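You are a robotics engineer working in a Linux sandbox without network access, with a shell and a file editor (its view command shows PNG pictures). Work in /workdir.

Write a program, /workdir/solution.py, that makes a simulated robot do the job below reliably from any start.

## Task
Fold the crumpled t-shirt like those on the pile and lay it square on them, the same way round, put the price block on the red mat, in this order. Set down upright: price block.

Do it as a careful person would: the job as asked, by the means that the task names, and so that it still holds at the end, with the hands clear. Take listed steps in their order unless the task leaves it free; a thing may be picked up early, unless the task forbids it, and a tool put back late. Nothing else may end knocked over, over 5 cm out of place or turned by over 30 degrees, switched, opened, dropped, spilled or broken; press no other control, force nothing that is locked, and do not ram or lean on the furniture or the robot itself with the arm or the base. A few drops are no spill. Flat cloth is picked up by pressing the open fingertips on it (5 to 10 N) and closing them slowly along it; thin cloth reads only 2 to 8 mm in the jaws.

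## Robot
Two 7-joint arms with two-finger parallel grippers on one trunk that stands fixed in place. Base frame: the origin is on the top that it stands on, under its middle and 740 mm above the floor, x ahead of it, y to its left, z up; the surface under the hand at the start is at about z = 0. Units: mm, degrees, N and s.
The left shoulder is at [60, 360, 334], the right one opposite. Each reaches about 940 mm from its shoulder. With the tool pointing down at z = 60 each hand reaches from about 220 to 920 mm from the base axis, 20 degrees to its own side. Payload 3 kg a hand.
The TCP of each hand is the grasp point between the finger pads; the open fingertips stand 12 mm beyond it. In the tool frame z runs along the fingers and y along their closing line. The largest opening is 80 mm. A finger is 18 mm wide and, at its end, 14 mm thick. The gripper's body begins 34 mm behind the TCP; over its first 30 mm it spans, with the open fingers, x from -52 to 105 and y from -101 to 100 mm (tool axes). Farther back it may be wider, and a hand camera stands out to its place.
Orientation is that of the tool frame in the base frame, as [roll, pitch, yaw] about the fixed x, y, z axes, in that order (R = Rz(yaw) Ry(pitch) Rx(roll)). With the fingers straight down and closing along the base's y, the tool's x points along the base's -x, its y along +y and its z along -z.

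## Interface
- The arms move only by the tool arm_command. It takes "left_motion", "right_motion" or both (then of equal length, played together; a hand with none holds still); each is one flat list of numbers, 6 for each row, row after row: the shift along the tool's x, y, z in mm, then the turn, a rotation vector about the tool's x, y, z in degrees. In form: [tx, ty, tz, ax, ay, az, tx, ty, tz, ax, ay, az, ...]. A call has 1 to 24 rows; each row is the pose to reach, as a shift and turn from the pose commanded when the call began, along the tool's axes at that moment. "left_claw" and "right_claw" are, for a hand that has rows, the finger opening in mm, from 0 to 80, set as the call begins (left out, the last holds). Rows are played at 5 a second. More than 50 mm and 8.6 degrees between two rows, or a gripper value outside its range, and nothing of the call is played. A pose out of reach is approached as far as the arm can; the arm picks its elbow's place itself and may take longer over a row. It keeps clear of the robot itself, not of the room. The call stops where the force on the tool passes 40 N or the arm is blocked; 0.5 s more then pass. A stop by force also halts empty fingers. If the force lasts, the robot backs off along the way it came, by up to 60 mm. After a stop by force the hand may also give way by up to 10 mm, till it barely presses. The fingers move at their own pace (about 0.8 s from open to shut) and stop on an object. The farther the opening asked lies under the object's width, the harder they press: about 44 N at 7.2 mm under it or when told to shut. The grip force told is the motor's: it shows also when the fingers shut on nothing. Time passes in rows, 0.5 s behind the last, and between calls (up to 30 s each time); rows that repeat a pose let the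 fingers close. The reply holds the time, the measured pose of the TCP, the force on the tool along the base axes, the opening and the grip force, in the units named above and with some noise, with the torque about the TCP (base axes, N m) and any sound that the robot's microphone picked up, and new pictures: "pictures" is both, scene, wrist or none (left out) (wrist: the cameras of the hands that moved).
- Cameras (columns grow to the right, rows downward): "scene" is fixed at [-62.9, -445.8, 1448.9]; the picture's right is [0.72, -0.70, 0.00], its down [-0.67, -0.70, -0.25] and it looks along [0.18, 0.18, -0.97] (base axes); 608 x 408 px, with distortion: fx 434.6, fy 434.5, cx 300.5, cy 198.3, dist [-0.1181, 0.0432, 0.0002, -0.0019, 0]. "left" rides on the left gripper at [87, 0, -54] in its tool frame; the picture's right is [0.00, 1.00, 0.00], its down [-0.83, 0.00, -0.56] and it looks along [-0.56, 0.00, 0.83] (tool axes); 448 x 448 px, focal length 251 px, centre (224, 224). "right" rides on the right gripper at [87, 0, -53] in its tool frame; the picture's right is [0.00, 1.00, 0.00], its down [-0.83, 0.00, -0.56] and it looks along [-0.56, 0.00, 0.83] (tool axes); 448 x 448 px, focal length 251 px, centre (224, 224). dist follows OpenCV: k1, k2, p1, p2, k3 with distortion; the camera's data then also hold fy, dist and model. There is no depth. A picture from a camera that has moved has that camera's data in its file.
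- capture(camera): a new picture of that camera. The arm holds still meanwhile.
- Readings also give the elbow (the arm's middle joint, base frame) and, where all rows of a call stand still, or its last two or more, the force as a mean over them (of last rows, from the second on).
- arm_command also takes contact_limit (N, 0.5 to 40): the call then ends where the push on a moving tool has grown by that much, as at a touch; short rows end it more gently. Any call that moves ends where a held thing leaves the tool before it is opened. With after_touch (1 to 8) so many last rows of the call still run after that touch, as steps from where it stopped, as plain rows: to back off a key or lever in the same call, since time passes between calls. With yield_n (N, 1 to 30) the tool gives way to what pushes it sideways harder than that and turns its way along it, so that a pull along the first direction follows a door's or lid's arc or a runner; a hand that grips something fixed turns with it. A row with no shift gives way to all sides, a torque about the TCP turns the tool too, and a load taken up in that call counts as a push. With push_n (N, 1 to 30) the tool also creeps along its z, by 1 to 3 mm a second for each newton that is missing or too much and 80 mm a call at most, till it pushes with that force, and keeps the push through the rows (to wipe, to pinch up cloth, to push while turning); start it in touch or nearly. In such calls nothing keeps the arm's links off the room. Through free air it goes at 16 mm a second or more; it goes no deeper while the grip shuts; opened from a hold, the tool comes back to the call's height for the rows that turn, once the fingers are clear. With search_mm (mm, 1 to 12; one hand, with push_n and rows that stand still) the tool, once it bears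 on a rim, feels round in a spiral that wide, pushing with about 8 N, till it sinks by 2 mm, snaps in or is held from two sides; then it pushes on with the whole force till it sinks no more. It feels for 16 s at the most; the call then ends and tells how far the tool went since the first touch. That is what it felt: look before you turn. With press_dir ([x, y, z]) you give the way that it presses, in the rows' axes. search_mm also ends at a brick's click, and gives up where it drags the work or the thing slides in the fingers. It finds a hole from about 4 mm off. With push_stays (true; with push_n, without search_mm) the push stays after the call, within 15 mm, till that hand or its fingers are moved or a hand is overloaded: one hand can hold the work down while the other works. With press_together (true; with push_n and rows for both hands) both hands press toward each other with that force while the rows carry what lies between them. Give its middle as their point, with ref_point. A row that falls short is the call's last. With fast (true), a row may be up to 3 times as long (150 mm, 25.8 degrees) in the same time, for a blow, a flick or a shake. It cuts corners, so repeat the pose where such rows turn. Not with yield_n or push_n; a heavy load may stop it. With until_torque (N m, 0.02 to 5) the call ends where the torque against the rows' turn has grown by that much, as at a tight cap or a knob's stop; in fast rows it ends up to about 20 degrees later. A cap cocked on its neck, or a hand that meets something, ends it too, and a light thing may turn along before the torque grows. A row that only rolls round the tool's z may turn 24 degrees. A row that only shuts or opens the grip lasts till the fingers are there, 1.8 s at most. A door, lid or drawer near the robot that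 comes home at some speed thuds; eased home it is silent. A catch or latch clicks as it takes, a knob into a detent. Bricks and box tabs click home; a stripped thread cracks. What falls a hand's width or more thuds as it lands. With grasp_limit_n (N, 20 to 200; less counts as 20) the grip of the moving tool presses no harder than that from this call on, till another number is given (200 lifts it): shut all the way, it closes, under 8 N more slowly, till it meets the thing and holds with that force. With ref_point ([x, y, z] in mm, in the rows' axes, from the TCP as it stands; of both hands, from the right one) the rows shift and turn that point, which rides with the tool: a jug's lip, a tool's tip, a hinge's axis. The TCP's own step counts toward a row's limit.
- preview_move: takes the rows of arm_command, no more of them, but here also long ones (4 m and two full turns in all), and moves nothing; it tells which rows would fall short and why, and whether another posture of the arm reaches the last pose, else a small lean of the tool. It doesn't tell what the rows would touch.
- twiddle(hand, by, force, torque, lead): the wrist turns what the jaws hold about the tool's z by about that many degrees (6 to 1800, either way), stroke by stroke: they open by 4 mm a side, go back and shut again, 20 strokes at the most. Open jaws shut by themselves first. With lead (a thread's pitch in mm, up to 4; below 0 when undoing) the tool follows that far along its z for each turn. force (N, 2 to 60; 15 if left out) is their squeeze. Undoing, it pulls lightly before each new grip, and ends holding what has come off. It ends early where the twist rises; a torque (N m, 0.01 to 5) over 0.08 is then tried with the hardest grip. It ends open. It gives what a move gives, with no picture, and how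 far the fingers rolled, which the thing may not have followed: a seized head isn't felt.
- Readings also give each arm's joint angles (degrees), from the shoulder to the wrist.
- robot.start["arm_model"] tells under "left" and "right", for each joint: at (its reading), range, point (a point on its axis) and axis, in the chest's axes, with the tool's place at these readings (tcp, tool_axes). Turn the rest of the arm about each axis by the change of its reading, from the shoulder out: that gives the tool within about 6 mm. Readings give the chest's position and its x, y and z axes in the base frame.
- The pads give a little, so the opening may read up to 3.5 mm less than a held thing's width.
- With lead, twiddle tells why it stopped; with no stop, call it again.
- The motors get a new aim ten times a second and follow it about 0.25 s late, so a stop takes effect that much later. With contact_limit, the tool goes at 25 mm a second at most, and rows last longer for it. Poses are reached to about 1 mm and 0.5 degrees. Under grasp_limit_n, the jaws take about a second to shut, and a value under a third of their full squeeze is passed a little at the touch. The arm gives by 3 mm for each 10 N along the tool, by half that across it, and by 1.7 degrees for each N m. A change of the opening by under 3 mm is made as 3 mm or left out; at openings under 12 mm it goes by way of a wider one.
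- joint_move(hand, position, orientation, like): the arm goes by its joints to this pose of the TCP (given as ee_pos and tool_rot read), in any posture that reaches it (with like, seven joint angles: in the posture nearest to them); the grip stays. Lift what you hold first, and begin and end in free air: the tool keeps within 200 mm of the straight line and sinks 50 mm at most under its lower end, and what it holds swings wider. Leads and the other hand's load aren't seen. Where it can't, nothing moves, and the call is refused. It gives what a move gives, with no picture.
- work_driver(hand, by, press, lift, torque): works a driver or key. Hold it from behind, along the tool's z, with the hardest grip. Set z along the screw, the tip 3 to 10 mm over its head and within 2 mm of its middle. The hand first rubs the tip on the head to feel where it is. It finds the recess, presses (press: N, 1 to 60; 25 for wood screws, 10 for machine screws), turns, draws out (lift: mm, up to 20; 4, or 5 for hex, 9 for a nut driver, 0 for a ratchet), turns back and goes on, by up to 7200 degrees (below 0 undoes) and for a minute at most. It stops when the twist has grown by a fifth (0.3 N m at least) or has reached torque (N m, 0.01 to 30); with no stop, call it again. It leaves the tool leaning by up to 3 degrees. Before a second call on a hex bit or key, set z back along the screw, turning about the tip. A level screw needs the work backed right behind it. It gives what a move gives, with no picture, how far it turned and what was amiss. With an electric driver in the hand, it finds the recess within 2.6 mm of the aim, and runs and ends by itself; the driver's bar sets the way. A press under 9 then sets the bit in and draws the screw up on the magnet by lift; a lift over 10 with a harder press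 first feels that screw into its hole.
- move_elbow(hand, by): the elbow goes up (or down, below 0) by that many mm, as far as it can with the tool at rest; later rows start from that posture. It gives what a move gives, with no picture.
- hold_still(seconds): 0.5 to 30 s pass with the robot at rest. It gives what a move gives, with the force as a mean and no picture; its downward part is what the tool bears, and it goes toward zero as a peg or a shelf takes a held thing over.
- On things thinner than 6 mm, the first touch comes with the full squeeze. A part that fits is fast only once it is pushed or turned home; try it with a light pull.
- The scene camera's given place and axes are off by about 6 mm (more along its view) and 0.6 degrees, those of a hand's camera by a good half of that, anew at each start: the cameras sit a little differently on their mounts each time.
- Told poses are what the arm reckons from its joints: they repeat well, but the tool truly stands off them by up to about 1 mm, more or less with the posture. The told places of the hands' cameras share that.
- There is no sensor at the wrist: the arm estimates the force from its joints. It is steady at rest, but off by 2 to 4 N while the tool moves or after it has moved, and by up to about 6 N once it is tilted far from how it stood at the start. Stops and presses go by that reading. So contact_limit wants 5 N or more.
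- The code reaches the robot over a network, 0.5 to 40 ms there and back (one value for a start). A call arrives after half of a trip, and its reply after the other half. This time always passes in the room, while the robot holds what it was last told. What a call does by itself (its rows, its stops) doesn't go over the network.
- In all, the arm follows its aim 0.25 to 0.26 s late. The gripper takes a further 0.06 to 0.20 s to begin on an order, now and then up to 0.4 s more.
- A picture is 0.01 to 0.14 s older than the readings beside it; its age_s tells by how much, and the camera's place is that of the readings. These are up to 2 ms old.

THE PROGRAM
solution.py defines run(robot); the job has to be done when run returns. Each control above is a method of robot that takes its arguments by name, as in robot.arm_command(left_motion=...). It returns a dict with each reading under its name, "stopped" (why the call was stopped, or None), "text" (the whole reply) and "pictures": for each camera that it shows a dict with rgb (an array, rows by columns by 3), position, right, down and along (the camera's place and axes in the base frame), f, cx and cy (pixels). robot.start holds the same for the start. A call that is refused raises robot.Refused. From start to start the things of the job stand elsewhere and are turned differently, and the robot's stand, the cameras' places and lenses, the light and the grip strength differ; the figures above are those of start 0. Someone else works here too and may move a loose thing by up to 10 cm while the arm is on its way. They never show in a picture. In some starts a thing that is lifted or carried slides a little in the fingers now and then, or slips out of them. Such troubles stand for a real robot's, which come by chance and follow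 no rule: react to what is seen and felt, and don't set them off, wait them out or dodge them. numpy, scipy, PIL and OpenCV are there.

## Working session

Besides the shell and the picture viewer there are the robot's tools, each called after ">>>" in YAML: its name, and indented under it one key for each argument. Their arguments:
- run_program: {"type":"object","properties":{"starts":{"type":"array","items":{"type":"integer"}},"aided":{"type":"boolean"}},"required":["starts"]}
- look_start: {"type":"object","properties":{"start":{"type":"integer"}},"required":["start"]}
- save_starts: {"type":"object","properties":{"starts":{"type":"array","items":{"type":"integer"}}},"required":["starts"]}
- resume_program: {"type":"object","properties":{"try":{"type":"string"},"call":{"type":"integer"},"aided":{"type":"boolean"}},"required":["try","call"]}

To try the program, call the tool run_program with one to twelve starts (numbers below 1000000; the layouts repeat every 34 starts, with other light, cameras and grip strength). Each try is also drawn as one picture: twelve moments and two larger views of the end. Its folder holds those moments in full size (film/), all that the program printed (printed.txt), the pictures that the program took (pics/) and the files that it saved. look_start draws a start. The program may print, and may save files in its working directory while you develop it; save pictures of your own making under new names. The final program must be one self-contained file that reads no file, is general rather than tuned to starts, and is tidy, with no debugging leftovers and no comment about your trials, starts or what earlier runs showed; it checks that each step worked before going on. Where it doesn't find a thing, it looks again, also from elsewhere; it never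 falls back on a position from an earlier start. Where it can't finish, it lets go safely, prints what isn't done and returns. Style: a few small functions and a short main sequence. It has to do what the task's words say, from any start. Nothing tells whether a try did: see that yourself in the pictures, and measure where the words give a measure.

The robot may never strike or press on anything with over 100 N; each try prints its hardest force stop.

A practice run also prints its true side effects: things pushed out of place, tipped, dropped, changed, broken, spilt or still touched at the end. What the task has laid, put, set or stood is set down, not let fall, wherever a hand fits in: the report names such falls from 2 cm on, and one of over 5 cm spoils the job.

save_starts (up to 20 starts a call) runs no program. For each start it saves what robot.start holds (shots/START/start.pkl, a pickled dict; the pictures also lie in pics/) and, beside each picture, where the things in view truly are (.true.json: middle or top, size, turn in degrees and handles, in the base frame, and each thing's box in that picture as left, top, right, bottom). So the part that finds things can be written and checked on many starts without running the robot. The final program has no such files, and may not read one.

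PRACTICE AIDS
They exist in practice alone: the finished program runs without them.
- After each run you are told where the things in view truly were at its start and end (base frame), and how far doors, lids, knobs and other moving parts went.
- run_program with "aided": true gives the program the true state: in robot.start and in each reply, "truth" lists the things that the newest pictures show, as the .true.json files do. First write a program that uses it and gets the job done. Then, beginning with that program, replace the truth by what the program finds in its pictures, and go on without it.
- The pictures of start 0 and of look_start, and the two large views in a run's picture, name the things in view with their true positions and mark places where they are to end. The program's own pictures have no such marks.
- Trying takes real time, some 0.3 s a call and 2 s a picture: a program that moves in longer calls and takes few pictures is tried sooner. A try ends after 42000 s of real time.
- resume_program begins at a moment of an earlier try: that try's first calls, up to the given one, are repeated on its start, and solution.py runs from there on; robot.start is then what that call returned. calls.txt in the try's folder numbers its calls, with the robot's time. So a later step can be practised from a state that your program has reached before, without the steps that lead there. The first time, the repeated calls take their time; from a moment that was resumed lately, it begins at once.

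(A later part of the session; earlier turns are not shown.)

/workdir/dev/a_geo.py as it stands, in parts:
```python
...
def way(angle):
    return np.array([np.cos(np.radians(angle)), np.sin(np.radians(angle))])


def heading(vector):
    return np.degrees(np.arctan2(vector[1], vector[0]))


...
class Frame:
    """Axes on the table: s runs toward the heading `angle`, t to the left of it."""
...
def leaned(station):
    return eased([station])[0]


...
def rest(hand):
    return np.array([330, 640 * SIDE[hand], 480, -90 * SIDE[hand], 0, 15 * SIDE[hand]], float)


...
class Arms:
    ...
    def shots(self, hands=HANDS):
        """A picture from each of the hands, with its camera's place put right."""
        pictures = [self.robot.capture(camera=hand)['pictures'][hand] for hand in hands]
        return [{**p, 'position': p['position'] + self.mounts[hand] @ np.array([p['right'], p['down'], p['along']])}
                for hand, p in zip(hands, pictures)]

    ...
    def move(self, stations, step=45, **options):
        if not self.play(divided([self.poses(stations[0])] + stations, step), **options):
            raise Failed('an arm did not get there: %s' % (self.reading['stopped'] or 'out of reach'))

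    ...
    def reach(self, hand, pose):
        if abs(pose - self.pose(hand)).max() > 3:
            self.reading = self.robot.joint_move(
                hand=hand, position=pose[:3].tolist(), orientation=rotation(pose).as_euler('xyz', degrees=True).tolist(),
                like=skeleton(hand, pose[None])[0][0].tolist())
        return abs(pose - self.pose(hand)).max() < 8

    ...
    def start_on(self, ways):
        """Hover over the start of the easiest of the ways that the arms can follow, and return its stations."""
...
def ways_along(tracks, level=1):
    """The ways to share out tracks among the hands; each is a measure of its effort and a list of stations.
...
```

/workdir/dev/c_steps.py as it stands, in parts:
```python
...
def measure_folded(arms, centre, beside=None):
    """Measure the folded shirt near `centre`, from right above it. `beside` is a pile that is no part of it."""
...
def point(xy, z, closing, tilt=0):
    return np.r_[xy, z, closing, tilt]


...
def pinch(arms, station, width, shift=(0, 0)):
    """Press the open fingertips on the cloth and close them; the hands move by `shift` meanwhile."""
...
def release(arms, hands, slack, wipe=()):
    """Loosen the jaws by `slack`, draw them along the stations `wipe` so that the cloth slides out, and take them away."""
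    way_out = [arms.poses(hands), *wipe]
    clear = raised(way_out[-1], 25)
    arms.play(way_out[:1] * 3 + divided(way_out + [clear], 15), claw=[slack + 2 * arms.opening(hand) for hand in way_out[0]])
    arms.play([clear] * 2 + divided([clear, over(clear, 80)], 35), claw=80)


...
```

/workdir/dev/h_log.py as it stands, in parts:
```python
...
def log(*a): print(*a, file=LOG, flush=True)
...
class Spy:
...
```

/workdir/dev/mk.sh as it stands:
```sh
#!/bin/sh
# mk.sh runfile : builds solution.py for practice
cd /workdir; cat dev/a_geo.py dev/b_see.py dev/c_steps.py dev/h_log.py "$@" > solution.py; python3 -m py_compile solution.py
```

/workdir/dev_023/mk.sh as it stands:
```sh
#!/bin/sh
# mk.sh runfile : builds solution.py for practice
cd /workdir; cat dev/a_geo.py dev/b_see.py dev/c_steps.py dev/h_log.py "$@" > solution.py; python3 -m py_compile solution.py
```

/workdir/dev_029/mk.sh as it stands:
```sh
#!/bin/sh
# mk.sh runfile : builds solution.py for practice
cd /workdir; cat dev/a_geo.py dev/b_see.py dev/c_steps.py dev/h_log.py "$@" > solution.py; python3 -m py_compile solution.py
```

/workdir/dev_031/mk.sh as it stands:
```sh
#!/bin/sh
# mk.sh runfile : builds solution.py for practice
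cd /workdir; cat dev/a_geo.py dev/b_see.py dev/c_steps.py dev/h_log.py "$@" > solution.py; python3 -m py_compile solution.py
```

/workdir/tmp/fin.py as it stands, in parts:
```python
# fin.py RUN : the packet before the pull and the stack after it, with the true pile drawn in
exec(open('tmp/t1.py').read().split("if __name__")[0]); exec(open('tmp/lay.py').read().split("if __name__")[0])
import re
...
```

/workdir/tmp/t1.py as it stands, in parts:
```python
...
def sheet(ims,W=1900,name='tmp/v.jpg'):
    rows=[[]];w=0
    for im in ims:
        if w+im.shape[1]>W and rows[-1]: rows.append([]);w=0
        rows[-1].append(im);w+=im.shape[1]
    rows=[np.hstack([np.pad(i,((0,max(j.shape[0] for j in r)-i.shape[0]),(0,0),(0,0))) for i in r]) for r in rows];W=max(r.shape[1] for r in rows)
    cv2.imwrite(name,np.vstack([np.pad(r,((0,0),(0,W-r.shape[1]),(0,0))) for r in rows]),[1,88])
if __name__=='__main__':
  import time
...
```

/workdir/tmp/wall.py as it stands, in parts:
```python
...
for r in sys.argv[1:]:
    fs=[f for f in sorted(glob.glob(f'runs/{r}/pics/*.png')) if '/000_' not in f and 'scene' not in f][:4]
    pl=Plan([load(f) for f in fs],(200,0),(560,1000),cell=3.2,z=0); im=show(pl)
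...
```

View /workdir/tmp/v.jpg

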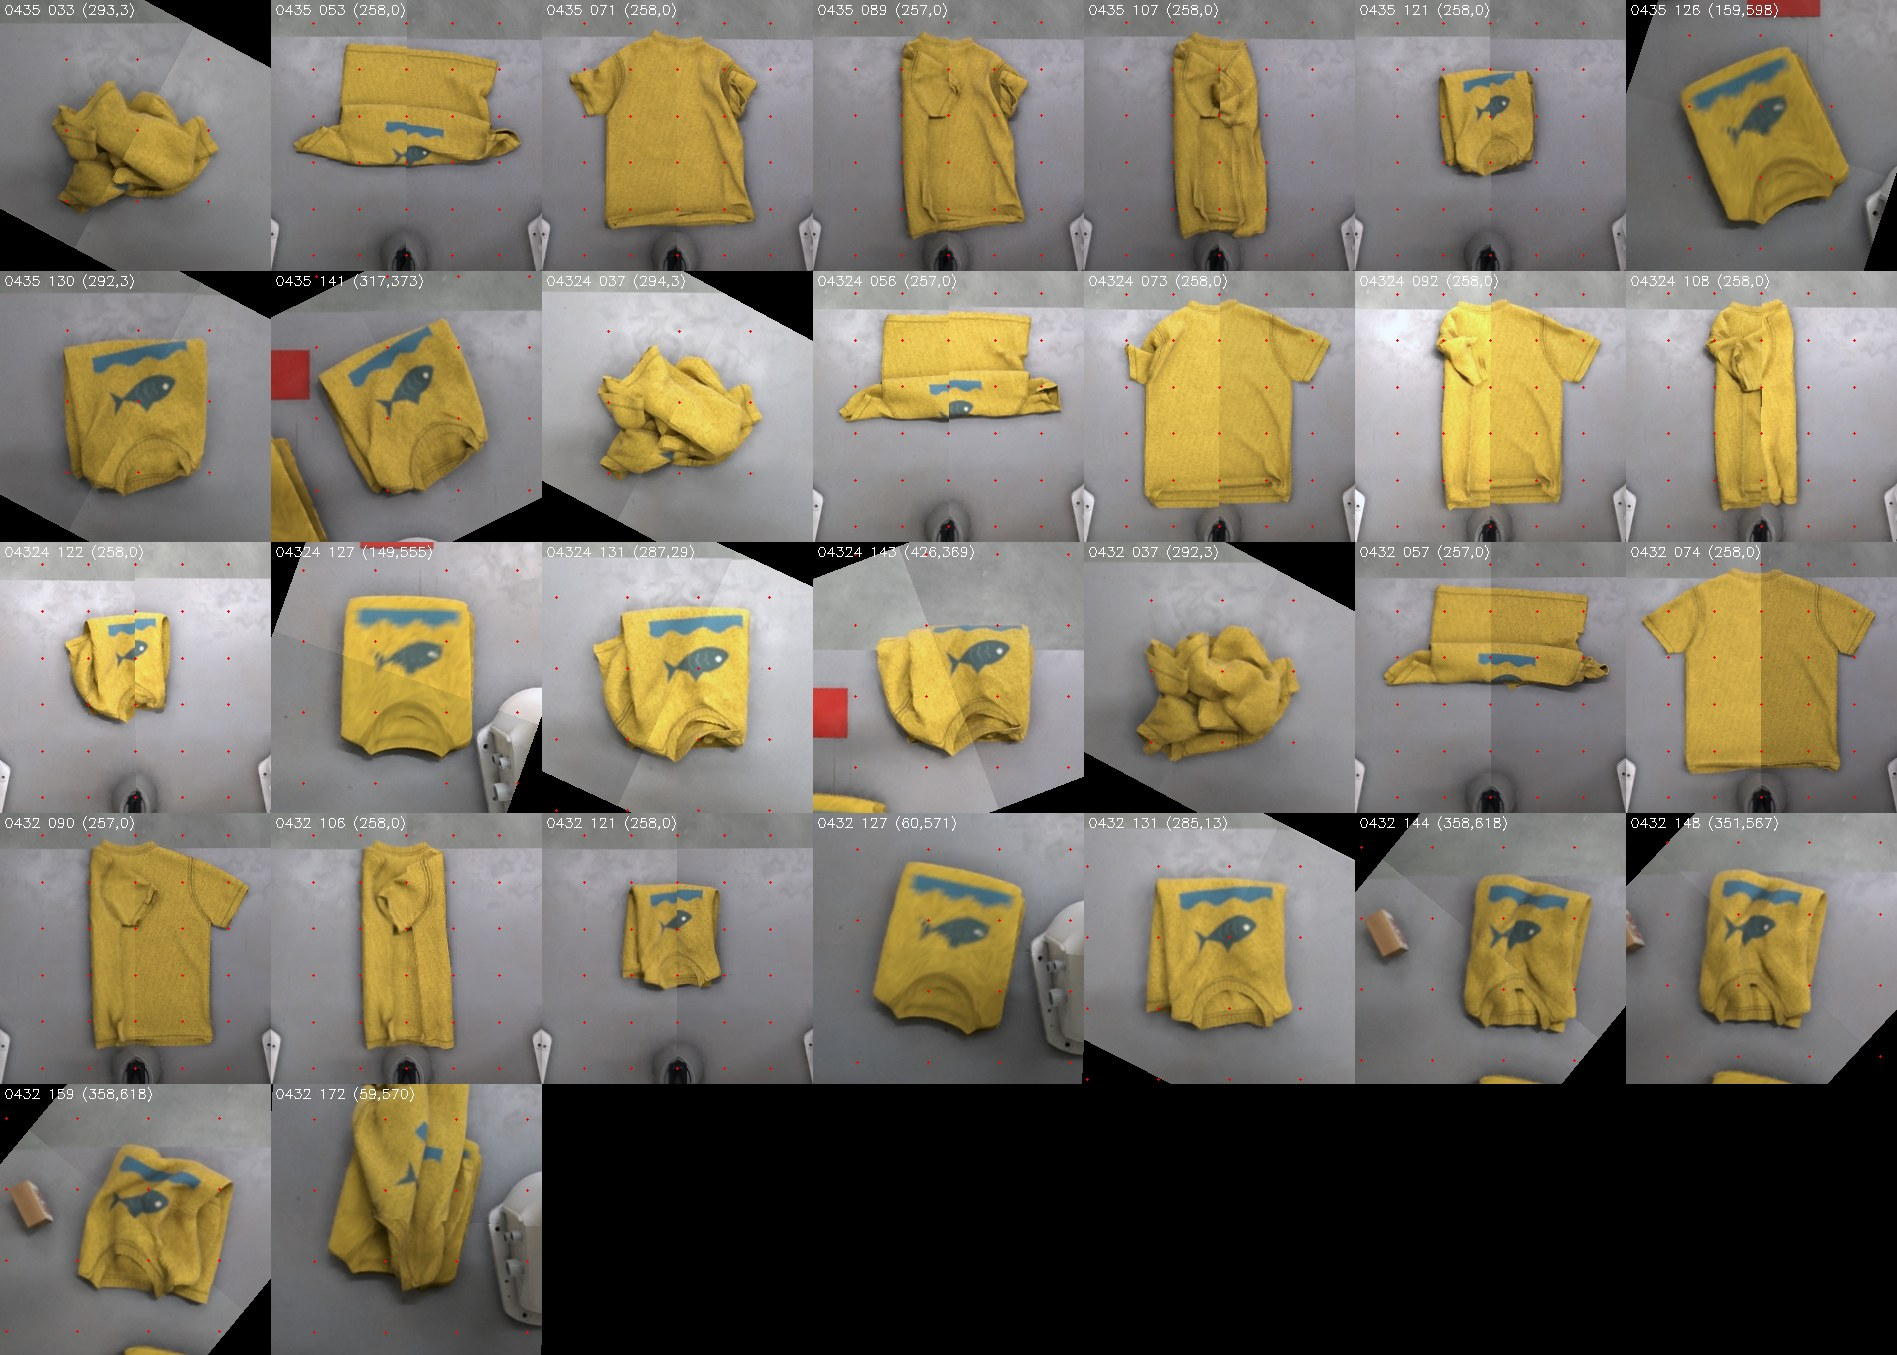

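```bash
cd /workdir && ls runs | sed 's/_start/ /' | awk '{a[$1]=a[$1]" "$2} END{for(k in a) print k":"a[k]}' | sort | tr '\n' ';'; echo; for r in runs/02[0-9]_* runs/03[0-9]_*; do if [ -f $r/log.txt ]; then d=$(grep -E '^(draw|hang|carry|lift)' $r/log.txt | head -2 | tr '\n' ' '); [ -n "$d" ] && echo "$r $d"; fi; done; grep -A14 '^draw' runs/043_start2/log.txt | cut -c1-130;  grep -A10 '^draw' runs/039_start1/log.txt | cut -c1-170
```

```text
002: 1;004: 3;005: 3;006: 17 21 32 33;007: 0 13 14 16 19 8;008: 13 14 19;009: 14;010: 14;011: 0 13 14 16 19 8;012: 2 4 9;013: 14 29 5;014: 14;015: 14;016: 14;017: 14;018: 14;019: 14;020: 14;021: 14;022: 14;023: 14;024: 14;025: 14;026: 14;027: 14;028: 0 12 18 19 2 20 22 27 3 32 33 9;029: 0 13 14 18 19 2 22 24 3 32 33 5;030: 33;031: 1 18 2 24 3 32 33 4 5 7;032: 1;033: 1;034: 1;035: 1;036: 1;037: 1;038: 1;039: 1 2 24 32 4 5 6 7;040: 9;041: 9;042: 17 2 24 27 31 32 33 5 6 7;043: 12 2 24 27 33 5 7 9;
runs/032_start1 draw -176 271 79 60 
runs/033_start1 draw -147 337 101 52 
runs/034_start1 draw 17 323 89 47 
runs/035_start1 draw -95 315 67 50 
runs/036_start1 draw -15 309 52 80 
runs/038_start1 draw 37 347 78 69 
runs/039_start1 draw -135 372 86 63 
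runs/039_start4 draw -138 369 90 66 
draw 15 293 66 51
  ways [(('l', (90,)), 42, 10), (('l', (-90,)), 42, 10), (('r', (-90,)), 166, 132)]
132 joi 0 l t=245.2 real=2782  l(261 583 122) F1 o79.9 j-8,-18,163,27 r(330 -640 480) F1 o79.9 j-37,0,135,-11
134 arm 9  t=247.6 real=2811  l(261 584 22) F5 o51.1 j14,-11,159,60 r(330 -640 480) F0 o79.9 j-37,0,135,-11
truepile (82.0, 574.0, 166.0)
135 arm 5  t=249.1 real=2840  l(285 585 21) F6 o3.6 j15,-9,157,62 r(330 -640 480) F0 o79.9 j-37,0,135,-11
136 arm 16  t=252.8 real=2917  l(-12 568 65) F2 o3.6 j3,-47,165,-3 r(330 -640 480) F0 o79.9 j-37,0,135,-11
137 arm 7  t=259.5 real=3066  l(-32 568 95) F0 o25.6 j-6,-51,165,-17 r(330 -640 480) F0 o79.9 j-37,0,135,-11
138 arm 5  t=261.0 real=3074  l(-32 566 175) F0 o79.9 j-27,-44,163,-25 r(330 -640 480) F-1 o79.9 j-37,0,135,-11
139 joi 0 l t=263.0 real=3077  l(101 602 331) F-1 o79.9 j-46,-2,156,0 r(330 -640 480) F0 o79.9 j-37,0,135,-11
140 shot left [([[199, 576, 9], [260, 632, 15], [239, 598, 7], [130, 482, 46]], [12.0, 589.0, 43.0], 0.29, 91.0)]
141 joi 0 l t=264.2 real=3080  l(21 605 330) F2 o79.9 j-45,-1,156,-3 r(330 -640 480) F-1 o79.9 j-37,0,135,-11
142 shot left [([[199, 576, 9], [260, 632, 15], [239, 598, 7], [130, 482, 46]], [12.0, 589.0, 43.0], 0.29, 91.0)]
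143 arm 1  t=265.6 real=3085  l(21 605 330) F2 o79.9 j-45,-1,156,-3 r(330 -640 480) F-1 o79.9 j-37,0,135,-11
144 joi 0 l t=269.2 real=3091  l(330 640 480) F-2 o79.9 j-37,0,135,-11 r(330 -640 480) F-1 o79.9 j-37,0,135,-11
draw -135 372 86 63
  ways [(('r', (-90,)), 34, 12), (('r', (90,)), 41, 12), (('l', (90,)), 95, 74)]
120 joi 0 r t=208.5 real=1643  l(330 640 480) F0 o79.5 j-37,0,135,-11 r(349 -254 122) F3 o79.9 j-10,-10,166,18
122 arm 5  t=210.1 real=1651  l(330 640 480) F-1 o79.5 j-37,0,135,-11 r(348 -253 22) F3 o62.7 j15,-2,160,68
123 arm 5 push_n t=211.6 real=1688  l(330 640 480) F-1 o79.5 j-37,0,135,-11 r(348 -254 19) F7 o62.7 j15,-2,160,68
124 arm 5  t=213.6 real=1725  l(330 640 480) F-1 o79.5 j-37,0,135,-11 r(356 -222 20) F7 o7.6 j16,-1,158,66
125 arm 19  t=217.9 real=1799  l(330 640 480) F-1 o79.5 j-37,0,135,-11 r(268 -591 68) F4 o7.6 j-18,-106,163,-48
126 arm 7  t=224.6 real=1908  l(330 640 480) F0 o79.5 j-37,0,135,-11 r(266 -611 94) F1 o33.7 j-16,-88,165,-44
127 arm 5  t=226.1 real=1910  l(330 640 480) F0 o79.5 j-37,0,135,-11 r(265 -612 176) F1 o79.9 j-37,-61,164,-45
128 joi 0 r t=228.6 real=1913  l(330 640 480) F0 o79.5 j-37,0,135,-11 r(282 -554 330) F1 o79.9 j-35,-1,150,0
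129 shot right [([[326, -402, 52], [349, -466, 53], [347, -551, 60], [202, -443, 48]], [356.0, -430.0, 48.0], 0.27, 77.0)]
```

```bash
cd /workdir && cat dev/r1.py dev/r2.py dev/r3.py | cut -c1-200; ls dev/old
```

```text
def run(robot):
    robot = Spy(robot); arms = Arms(robot)
    pile, heap = find_shirts(arms)
    bench = choose_bench(pile)
    log('pile', show(pile), 'heap', heap.round(), 'bench', show(bench), {k: (v.get('centre'), v.get('yaw')) for k, v in robot.truth.items()})
    overhead(arms, heap)
    heap = bring_heap(arms, heap, true_sleeves(robot.truth['yellow t-shirt']), bench)
    overhead(arms, heap)
    open_out(arms, true_sleeves(robot.truth['yellow t-shirt']), bench)
    lay_flat(arms, outline(arms, bench, pile), bench)
    fold_shirt(arms, bench, pile)
    points = outline(arms, bench, pile)
    packet = measure_folded(arms, points.mean(axis=0), nearer(pile.origin))
    log('packet', show(packet))
    stack(arms, packet, pile)
    overhead(arms, pile.origin, 330)
    overhead(arms, np.array(robot.truth['price block']['centre'][:2]), 200)
def fake_pile(x, y, a):
    p = Folded.__new__(Folded); Frame.__init__(p, (x, y), a); p.length, p.width, p.top = 225, 186, 42; return p
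def side_view(arms, hand, at, azim, dist=170, z=110):
    """The hand looks at `at` from the side, toward the heading azim."""
    xy = np.array(at, float) - dist * way(azim)
    try:
        arms.travel({hand: np.r_[xy, z, wrist_turn(hand, xy, azim), 22 * way(azim)]}); shots(arms, [hand])
    except Failed as e: log('no side view', e)
OBS = [(np.array(c, float), r) for c, r in (((60, 360), 85), ((60, -360), 85), ((-30, 360), 90), ((-30, -360), 90), ((0, 0), 50))]
def run(robot):
    robot = Spy(robot); arms = Arms(robot)
    pile = fake_pile(352, -546, -16); bench = BENCHES[0]
    arms.untangle()
    fold_half(arms, outline(arms, bench, pile), bench)
    packet = measure_folded(arms, np.array([490., 0]), 'right')
    log('packet', show(packet))
    globals()['rest'] = lambda hand, old=rest: np.r_[440, 230, 300, -90, 0, -15.] if hand == 'left' else old(hand)
    mv = arms.move
    def move(stations, step=45, **kw):
        if len(stations) == 7 and step == 30:
            mv(stations[:2], step); arms.play([arms.poses(['right'])] * 2, pictures='scene'); shots(arms, ['left', 'right'])
            mv(stations[2:4], step); shots(arms, ['right'])
            mv(stations[4:], step); shots(arms, ['right'])
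        else: mv(stations, step, **kw)
    arms.move = move
    hang_stack(arms, packet, pile)
    overhead(arms, pile.origin, 330)
    side_view(arms, 'right', pile.at(0, -60), 74, 200, 170)
def run(robot):
    robot = Spy(robot); arms = Arms(robot)
    J = lambda: log('   J', *[(np.round(arms.reading[h + '_joint angles']).astype(int).tolist(), np.round(arms.reading[h + '_elbow']).astype(int).tolist()) for h in HANDS])
    for mode in (0, 1):
        log('---', mode); ly, lx = 9, 22
        P = lambda x, z, l: {h: np.r_[x, 70 * SIDE[h], z, -90 * SIDE[h], -l, -ly * SIDE[h]] for h in HANDS}
        try:
            J()
            if mode: arms.travel({})
            for h in HANDS:
                if mode: arms.reading = robot.joint_move(hand=h, position=arms.reading[h + '_ee_pos'], orientation=arms.reading[h + '_tool_rot'], like=[-46, -38, 0, 135, 0, 70, -135])
                else: arms.reading = robot.move_elbow(hand=h, by=300)
            J()
            look(arms, np.array([395., 0])); J()
            arms.travel(P(540, 130, 0))
            for p in (P(380, 160, 0), P(200, 62, lx * .8), P(175, 62, lx), P(200, 110, lx), P(230, 160, lx)):
                arms.move([p])
            J(); look(arms, np.array([395., 0])); J()
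        except (Failed, robot.Refused) as e: log(e)
base0.py
e1.py
steps0.py
```

```bash
cd /workdir && for r in 032 033 034 035 036 037 038; do echo $r $(grep -A8 -E '^(draw|pull)' runs/${r}_start1/log.txt | grep -oE 'r\([0-9 -]+\) F-?[0-9]+ o[0-9.]+' | sed -n '3,5p' | tr '\n' ' '); done; python3 - <<'E'
exec(open('tmp/t1.py').read().split("if __name__")[0])
ims=[]
for r in ['032','033','034','035','036','037','038']:
    fs=[f for f in sorted(glob.glob(f'runs/{r}_start1/pics/*.png')) if '/000_' not in f]
    for f in fs[-3:]:
        im=cv2.imread(f)[:300]; im=cv2.resize(im,(310,208)); cv2.putText(im,r+' '+f.split('/')[-1],(4,14),0,.45,(255,255,255),1); ims.append(im)
for r in ['023','024','025','026','027']:
    fs=[f for f in sorted(glob.glob(f'runs/{r}_start14/pics/*.png')) if '/000_' not in f]
    print(r,len(fs), 'hang_stack(arms' in open(f'runs/{r}_start14/solution.py').read().split('def run')[-1])
sheet(ims,1920)
E
```

```text
032
033 r(376 -310 19) F5 o52.1 r(387 -288 19) F8 o8.2 r(242 -614 59) F29 o7.6
034 r(385 -315 18) F5 o46.9 r(397 -294 18) F1 o0.0
035 r(448 -346 19) F5 o49.8 r(466 -330 21) F11 o6.9 r(229 -545 67) F10 o5.9
036 r(436 -342 16) F3 o79.9 r(464 -313 18) F8 o5.6 r(240 -536 65) F4 o5.6
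037
038 r(352 -275 20) F7 o69.0 r(362 -241 20) F10 o5.0 r(259 -581 66) F6 o4.6
023 11 False
024 5 True
025 15 True
026 13 True
027 10 False
```

View /workdir/tmp/v.jpg

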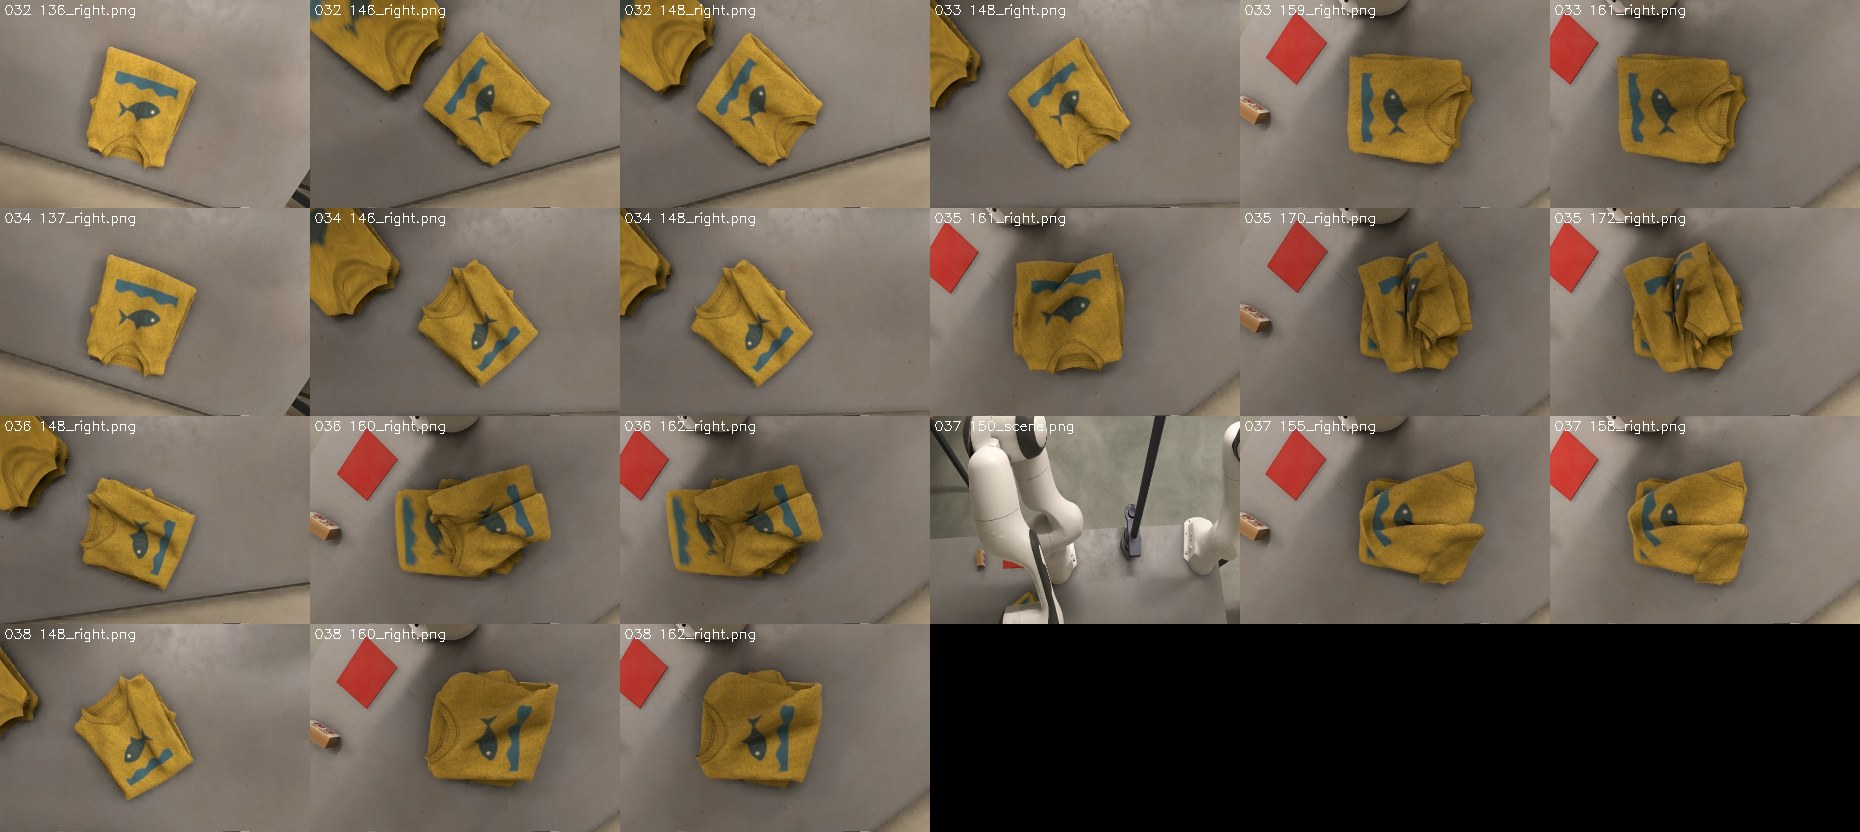

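```bash
cd /workdir; for r in 024_start14 025_start14 026_start14 037_start1; do echo "== $r"; awk '/^def hang_stack/{f=1;print;next} f&&/^def /{exit} f' runs/$r/solution.py | cut -c1-190 | grep -v '^$'; done | head -60; sed -n '/^def run/,$p' runs/037_start1/solution.py | cut -c1-200 | head -30
```

```text
== 024_start14
def hang_stack(arms, packet, pile):
    """Hang the folded shirt by its fold, carry it over and lay it on the pile, collar first."""
    grip, angle = 32 - packet.length / 2, packet.angle + wrap(pile.angle - packet.angle)
    track = [point(packet.at(grip - 30), 22, packet.angle, 8), point(packet.at(grip + 50), 130, packet.angle),
             point(packet.at(grip + 90), pile.top + 240, packet.angle)]
    lay = [(250, 225), (190, 165), (100, 92), (30, 45), (-16, 27), (-38, 30)]
    track += [point(pile.at(grip + s), pile.top + z, angle) for s, z in lay]
    lead(arms, [track], 60, 30, release_to=30, wipe=1)
# ---------------------------------------------------------------- harness
import time, pickle, json
LOG = open('log.txt', 'w')
== 025_start14
def hang_stack(arms, packet, pile):
    """Hang the folded shirt by its fold, carry it over and lay it on the pile, collar first."""
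    grip, angle = 32 - packet.length / 2, packet.angle + wrap(pile.angle - packet.angle)
    track = [point(packet.at(grip - 30), 22, packet.angle, 8), point(packet.at(grip + 50), 130, packet.angle),
             point(packet.at(grip + 90), pile.top + 240, packet.angle)]
    lay = [(250, 225), (190, 165), (100, 92), (30, 45), (-16, 27), (-38, 30)]
    track += [point(pile.at(grip + s), pile.top + z, angle) for s, z in lay]
    lead(arms, [track], 60, 30, release_to=30, wipe=1)
# ---------------------------------------------------------------- harness
import time, pickle, json
LOG = open('log.txt', 'w')
== 026_start14
def hang_stack(arms, packet, pile):
    """Hang the folded shirt by its fold, carry it over and lay it on the pile, collar first."""
    grip, angle = 32 - packet.length / 2, packet.angle + wrap(pile.angle - packet.angle)
    track = [point(packet.at(grip - 30), 22, packet.angle, 8), point(packet.at(grip + 50), 130, packet.angle),
             point(packet.at(grip + 90), pile.top + 240, packet.angle)]
    lay = [(250, 225), (190, 165), (100, 92), (30, 45), (-16, 27), (-38, 30)]
    track += [point(pile.at(grip + s), pile.top + z, angle) for s, z in lay]
    lead(arms, [track], 60, 30, release_to=30, wipe=1)
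# ---------------------------------------------------------------- harness
import time, pickle, json
LOG = open('log.txt', 'w')
== 037_start1
def run(robot):
    robot = Spy(robot); arms = Arms(robot)
    pile = Frame((287, -501), 33.7); packet = Frame((513, -4), 0)
    g = -114 + 34
    up = [point(packet.at(s), z, packet.angle, tilt) for s, z, tilt in ((g - 26, 22, 8), (g, 40, 0), (g + 25, 110, 10), (g + 80, 190, 10), (g + 110, 270, 0))]
    down = [point(pile.at(s), z, pile.angle, tilt) for s, z, tilt in ((135, 280, 0), (135, 235, 0), (85, 205, 10), (10, 150, 10), (-55, 100, 5), (g + 6, 72, 0), (g - 8, 66, 0), (g - 28, 68, 0))]
    stations = arms.start_on(ways_along([up + down]))
    pinch(arms, stations[0], 52, 26 * way(packet.angle))
    arms.move(stations[1:5], 25)
    robot.capture(camera='scene')
    arms.reach('left', leaned({'left': np.r_[480, 300, 230, -90, 0, -35]})['left']); arms.shots(['left'])
    arms.reach('left', rest('left'))
    arms.move(stations[5:7], 30)
    robot.capture(camera='scene')
    arms.move(stations[7:-1], 25)
    release(arms, stations[0], 18, stations[-1:])
    measure_folded(arms, pile.origin)
    arms.travel({})
```

```bash
cd /workdir && for r in 039_start1 039_start4 042_start6 043_start5 043_start2; do echo == $r; grep -n -A12 '^strip' runs/$r/log.txt | grep -E '^[0-9]+-[0-9]+ (arm|shot)' | tail -4 | cut -c1-110; grep '^site' runs/$r/log.txt; done
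```

```text
== 039_start1
109-94 arm 19  t=171.1 real=1439  l(548 85 31) F3 o4.0 j33,9,122,-12 r(556 -75 34) F3 o5.0 j34,-12,121,23
110-95 arm 8  t=173.5 real=1477  l(577 86 66) F1 o19.8 j31,-19,128,-31 r(588 -73 67) F0 o22.1 j34,-20,127,24
111-96 arm 5  t=175.1 real=1479  l(577 85 147) F0 o79.5 j18,-14,130,-28 r(587 -72 146) F1 o79.9 j24,-32,130,17
114-99 shot left [([[587, 44, 10], [574, -18, 13], [520, -79, 17], [461, 80, 10]], [596.0, 10.0, 7.0], 0.27, 3
site 677.0 [181. -59.] [595.   0.] 180.0 [[27.0, -738.0]] {'left': [2.5, 2.7, 0.9], 'right': [0.8, -0.7, -1.3]}
== 039_start4
128-108 arm 19  t=199.3 real=1476  l(547 80 29) F1 o2.9 j33,6,122,-8 r(551 -72 31) F-1 o4.1 j33,-2,122,16
129-109 arm 8  t=201.7 real=1516  l(580 79 65) F-4 o17.9 j31,-19,128,-24 r(582 -71 65) F-2 o20.1 j32,-13,128,1
130-110 arm 5  t=203.4 real=1520  l(578 80 148) F-1 o79.7 j19,-18,130,-24 r(584 -70 148) F0 o80.1 j21,-25,131,
133-113 shot left [([[584, 39, 17], [570, -23, 14], [508, -3, 15], [424, 40, 9]], [587.0, 24.0, 16.0], 0.26, 4
site 677.0 [189. -68.] [595.   0.] 180.0 [[7.0, -758.0]] {'left': [0.4, -3.0, -6.0], 'right': [2.5, 1.0, -1.3]}
== 042_start6
105-92 arm 8  t=186.8 real=2614  l(578 72 67) F-1 o19.9 j31,-12,126,-38 r(584 -79 67) F-2 o18.5 j30,-3,124,-50
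106-93 arm 5  t=189.0 real=2633  l(579 96 147) F-2 o80.1 j17,-6,132,-33 r(582 -103 147) F-1 o79.8 j18,5,131,-4
109-96 shot left [([[585, 41, 11], [581, -36, 9], [516, -36, 14], [469, 65, 14]], [603.0, 14.0, 9.0], 0.27, 47
110-97 shot right [([[585, 41, 11], [581, -36, 9], [516, -36, 14], [469, 65, 14]], [603.0, 14.0, 9.0], 0.27, 4
site 681.0 [211. -64.] [595.   0.] 180.0 [[96.0, -703.0]] {'left': [0.9, -0.7, -3.6], 'right': [-1.9, 0.0, -1.8]}
== 043_start5
106-91 arm 8  t=190.5 real=1776  l(209 72 66) F0 o21.8 j13,62,161,16 r(217 -76 67) F-2 o19.9 j8,44,159,26
107-92 arm 5  t=193.4 real=1800  l(208 98 147) F-1 o79.5 j44,99,162,-34 r(219 -102 147) F-1 o80.0 j-16,43,162,
110-95 shot left [([[199, -34, 14], [211, 31, 11], [268, -39, 13], [317, 29, 5]], [186.0, -22.0, 25.0], 0.27, 
111-96 shot right [([[199, -34, 14], [211, 31, 11], [268, -39, 13], [317, 29, 5]], [186.0, -22.0, 25.0], 0.27,
site 469.0 [202.  26.] [58.  0.] 0.0 [[391.0, 747.0]] {'left': [-1.2, 3.3, 6.1], 'right': [-0.6, -1.3, -1.8]}
== 043_start2
107-91 arm 8  t=181.4 real=2170  l(203 76 66) F0 o19.8 j10,59,161,22 r(207 -74 67) F-1 o16.2 j7,45,160,29
108-92 arm 5  t=184.2 real=2274  l(205 100 148) F0 o79.9 j40,101,162,-30 r(208 -100 147) F0 o79.9 j-17,44,162,
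111-95 shot left [([[190, -8, 10], [207, 50, 16], [272, -46, 27], [309, -63, 9]], [180.0, -8.0, 16.0], 0.28, 4
112-96 shot right [([[190, -8, 10], [207, 50, 16], [272, -46, 27], [309, -63, 9]], [180.0, -8.0, 16.0], 0.28, 
site 471.0 [147.  97.] [58.  0.] 0.0 [[383.0, 776.0]] {'left': [-0.6, -0.8, 3.6], 'right': [2.0, 0.7, 4.1]}
```

```bash
cd /workdir && head -3 runs/038_start1/log.txt | cut -c1-200; wc -l runs/038_start1/calls.txt runs/038_start1/log.txt; grep -n "MOUNTS" runs/038_start1/solution.py | cut -c1-200; grep -n -i -E "resum|repeat" runs/038_start1/calls.txt | head -3; sed -n '1,3p' runs/038_start1/calls.txt | cut -c1-200; ls runs/038_start1/pics | head -3; cat dev/r6.py | head -20; sed -n '96,104p' runs/039_start1/calls.txt | cut -c1-100; nproc
```

```text
  ways [(('r', (90,)), 12, 0), (('l', (-90,)), 12, 0), (('l', (90,)), 75, 24)]
1 joi 0 r t=206.7 real=5  l(330 640 480) F1 o79.9 j-37,0,134,-11 r(514 -4 124) F2 o79.9 j22,2,121,-1
3 arm 4  t=208.2 real=17  l(330 640 480) F1 o79.9 j-37,0,134,-11 r(513 -5 23) F4 o79.9 j35,0,119,-1
 132 runs/038_start1/calls.txt
  27 runs/038_start1/log.txt
 159 total
901:MOUNTS = {h: [0, 0, 0] for h in HANDS}
908:            s.start = dict(s.start, pictures={h: h for h in HANDS}); globals()['mount_error'] = lambda h: np.array(MOUNTS[h], float)
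976:MOUNTS = {'left': [2.5, 2.7, 0.9], 'right': [0.8, -0.7, -1.3]}
1 4.7 s joint_move
2 6.5 s joint_move
3 6.5 s capture
137_right.json
137_right.png
146_right.json
def rotation(pose):
    pose = np.asarray(pose, float)
    upright = Rotation.from_euler('xz', np.stack([180 + 0 * pose[..., 3], 180 + pose[..., 3]], axis=-1), degrees=True)
    return Rotation.from_rotvec(pose[..., [5, 4, 4]] * [1, -1, 0], degrees=True) * upright
UPPER, FORE, KINKS = 326.6, 392.8, (14.6, 12.1)
def skeleton(hand, poses):
    tool = rotation(poses).as_matrix()
    fingers = tool[:, :, 2]
    top = poses[:, :3] - 207 * fingers - np.r_[SHOULDER[hand], 334]
    turn = heading(top.T)
    ahead = np.c_[way(turn).T, 0 * turn]
    pitch = np.degrees(np.arctan2((fingers * ahead).sum(1), -fingers[:, 2]))
    wrist = np.array([norm(top[:, :2], axis=1), top[:, 2]]) - 88 * way(pitch)
    reach = np.clip(norm(wrist, axis=0), 100, 715)
    lift = heading(wrist) + np.degrees(np.arccos((UPPER ** 2 + reach ** 2 - FORE ** 2) / (2 * UPPER * reach)))
    bend = np.degrees(np.arccos((reach ** 2 - UPPER ** 2 - FORE ** 2) / (2 * UPPER * FORE))) + sum(KINKS)
    tilt = 90 - KINKS[0] - lift
    return np.array([-SIDE[hand] * turn, tilt, 0 * turn, bend, 0 * turn, 180 - pitch - tilt - bend, SIDE[hand] * (poses[:, 3] - turn)]).T
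def run(robot):
    t = 0
96 175.1 s arm_command
97 177.2 s joint_move
98 179.5 s joint_move
99 179.5 s capture
100 179.6 s capture
101 182.6 s joint_move
102 185.3 s joint_move
103 185.4 s capture
104 186.5 s joint_move
2
```

```bash
cd /workdir && cat > dev/r1.py <<'E'
MOUNTS = {'left': [2.5, 2.7, 0.9], 'right': [0.8, -0.7, -1.3]}
def run(robot):
    robot = Spy(robot); arms = Arms(robot)
    pile = Frame((287, -502), 33.0); top = 34
    packet = measure_folded(arms, np.array([505., 0]))
    half = np.array([packet.length, packet.width]) / 2
    corner = (half - 32) * [-1, -1]
    pull = heading(corner); out = way(pull)
    width = (half / abs(out)).min() - norm(corner) + 18
    def at(frame, d, z, tilt=0): return point(frame.at(*(corner + d * out)), z, frame.angle + pull + 180, tilt)
    up = [at(packet, *p) for p in ((width / 2, 22, 8), (0, 40), (-25, 110), (-90, 200), (-160, 275), (-160, 325))]
    down = [at(pile, d, top + z) for d, z in ((-250, 290), (-245, 250), (-195, 222), (-120, 170), (-50, 108), (-10, 62), (0, 50), (14, 35), (34, 37))]
    stations = arms.start_on(ways_along([up + down]))
    pinch(arms, stations[0], width, way(up[0][3]) * width / 2)
    arms.move(stations[1:6], 25)
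    log('hang', stations[5]['right'].round() if 'right' in stations[5] else stations[5])
    c = up[-1][:2]
    try:
        arms.reach('left', leaned({'left': np.r_[c + [0, 330], 260, -90, 0, -40]})['left']); arms.shots(['left'])
        arms.reach('left', rest('left'))
    except Exception as e: log(e)
    arms.move(stations[6:9], 30)
    robot.capture(camera='scene')
    arms.move(stations[9:-1], 25)
    release(arms, stations[0], 18, stations[-1:])
    measure_folded(arms, pile.origin)
E
sh dev/mk.sh dev/r1.py
```

```text
(no output)
```

>>> resume_program:
  try: "039_start1"
  call: 100
  aided: true

```text
start 1: the program ran to its end; ended at 221 s after 22 calls; force stops 0; side effects: none; picture: runs/044_start1/film.png
truly, at the start (base frame, mm): yellow t-shirt middle [180.0, -62.0, 28.0], its own corners (two of the hem, then the upper outer ends) [[119.0, -39.0, 2.0], [141.0, -129.0, 2.0], [169.0, -158.0, 1.0], [143.0, 23.0, 1.0]], the middle of its top edge [278.0, -90.0, 2.0], 20% lying open; price block middle [25.0, -738.0, 17.0], turned -172.0 degrees; red mat top [25.0, -575.0, 3.0], turned -90.0 degrees
truly, at the end (base frame, mm): yellow t-shirt middle [272.0, -487.0, 51.0], its own corners (two of the hem, then the upper outer ends) [[261.0, -389.0, 3.0], [316.0, -467.0, 57.0], [334.0, -529.0, 52.0], [300.0, -322.0, 1.0]], the middle of its top edge [320.0, -436.0, 55.0], 28% lying open; price block middle [25.0, -738.0, 17.0], turned -172.0 degrees; red mat top [25.0, -575.0, 3.0], turned -90.0 degrees; folded yellow t-shirt middle [289.0, -500.0, 31.0], turned -56.0 degrees; folded yellow t-shirt middle [294.0, -494.0, 10.0], turned -59.0 degrees
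```

```bash
cd /workdir; cut -c1-200 runs/044_start1/log.txt | grep -v ' joi '; cat > tmp/raw.py <<'E'
# raw.py RUN n : the last n pictures as they are
exec(open('tmp/t1.py').read().split("if __name__")[0])
ims=[]
for r in sys.argv[2:]:
    fs=[f for f in sorted(glob.glob(f'runs/{r}/pics/*.png')) if '/000_' not in f]
    for f in fs[-int(sys.argv[1]):]:
        im=cv2.imread(f); im=im[:310] if 'scene' not in f else cv2.resize(im,(462,310)); cv2.putText(im,r[:3]+' '+f.split('/')[-1],(4,14),0,.45,(255,255,255),1); ims.append(im)
sheet(ims,1920)
E
python3 tmp/raw.py 4 044_start1
```

```text
trueblock (25.0, -738.0, -82.0)
3 shot right [([[587, 44, 10], [574, -18, 13], [520, -79, 17], [461, 80, 10]], [596.0, 10.0, 7.0], 0.27, 36.0)]
5 shot right [([[587, 44, 10], [574, -18, 13], [520, -79, 17], [461, 80, 10]], [596.0, 10.0, 7.0], 0.27, 36.0)]
folded [498.  -0.] 3.8 222x186 top 22
  ways [(('r', (-90,)), 28, 6), (('r', (90,)), 42, 13), (('l', (90,)), 99, 74)]
truepile (289.0, -500.0, 34.0)
8 arm 10  t=191.7 real=42  l(330 640 480) F1 o79.5 j-37,0,135,-11 r(402 -86 21) F4 o58.7 j24,2,150,7
9 arm 5  t=193.2 real=66  l(330 640 480) F1 o79.5 j-37,0,135,-11 r(423 -66 20) F6 o7.6 j26,0,145,7
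10 arm 17  t=197.2 real=126  l(330 640 480) F1 o79.5 j-37,0,135,-11 r(543 39 324) F1 o7.6 j14,0,101,3
hang [543.  40. 325. -48.  -2.   2.]
12 shot left [([[480, 18, 28], [568, 9, 146], [595, -1, 222], [558, 145, 13]], [578.0, 22.0, 119.0], 0.15, 333.0)]
14 arm 19  t=205.8 real=230  l(330 640 480) F0 o79.5 j-37,1,135,-11 r(319 -412 256) F3 o7.3 j-45,-30,164,-18
15 shot scene [([[269, -380, 4], [339, -410, 74], [372, -415, 139], [291, -274, 2]], [337.0, -394.0, 48.0], 0.14, 266.0)]
16 arm 13  t=209.2 real=283  l(330 640 480) F0 o79.5 j-37,1,135,-11 r(250 -610 70) F3 o7.6 j7,-64,164,4
17 arm 7  t=216.1 real=377  l(330 640 480) F1 o79.5 j-37,1,135,-11 r(243 -628 96) F1 o33.3 j-9,-79,163,-32
18 arm 5  t=217.8 real=380  l(330 640 480) F0 o79.5 j-37,1,135,-11 r(243 -628 176) F1 o79.9 j-30,-58,161,-39
20 shot right [([[261, -389, 3], [316, -467, 57], [334, -529, 52], [300, -322, 1]], [320.0, -436.0, 55.0], 0.28, 89.0)]
22 shot right [([[261, -389, 3], [316, -467, 57], [334, -529, 52], [300, -322, 1]], [320.0, -436.0, 55.0], 0.28, 89.0)]
folded [ 273. -484.] 33.7 236x231 top 63
```

View /workdir/tmp/v.jpg

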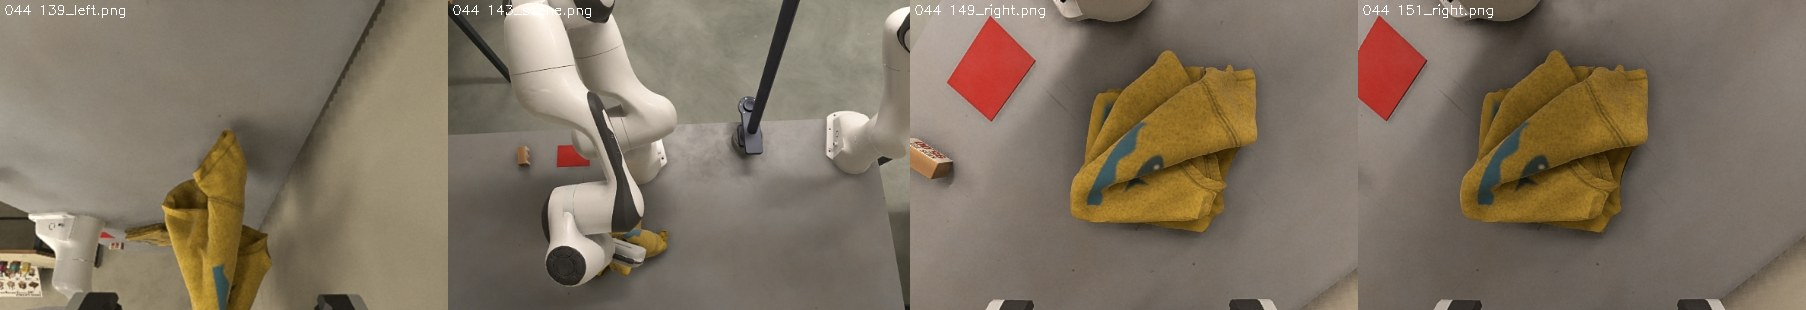

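```bash
cd /workdir && grep -E 'shot|^folded|^draw' runs/038_start1/log.txt | cut -c1-150 | tail -6; python3 - <<'E'
exec(open('tmp/t1.py').read().split("if __name__")[0])
ims=[]
for f in ['038_start1/pics/148_right','038_start1/pics/160_right','036_start1/pics/160_right','035_start1/pics/161_right']:
    im=cv2.imread('runs/'+f+'.png')[20:270,100:350]; ims.append(cv2.resize(im,(470,470),interpolation=cv2.INTER_CUBIC))
sheet(ims,1920)
E
sed -n '/^def run/,$p' runs/038_start1/solution.py | cut -c1-200 | head -30
```

```text
10 shot right [([[351, -245, 10], [311, -176, 10], [333, -106, 20], [429, -218, 9]], [303.0, -237.0, 2.0], 0.29, 38.0)]
folded [ 384. -168.] -143.6 232x198 top 24
draw 37 347 78 69
20 shot right [([[248, -575, 47], [199, -452, 39], [232, -389, 25], [321, -536, 55]], [203.0, -557.0, 43.0], 0.31, 95.0)]
22 shot right [([[248, -575, 47], [199, -452, 39], [232, -389, 25], [321, -536, 55]], [203.0, -557.0, 43.0], 0.31, 95.0)]
folded [ 278. -485.] -143.0 241x218 top 58
def run(robot):
    trial(robot, (513, -4, 0), (287, -501, 33.7), -106, 350, 180, depth=54, tilt=8)
```

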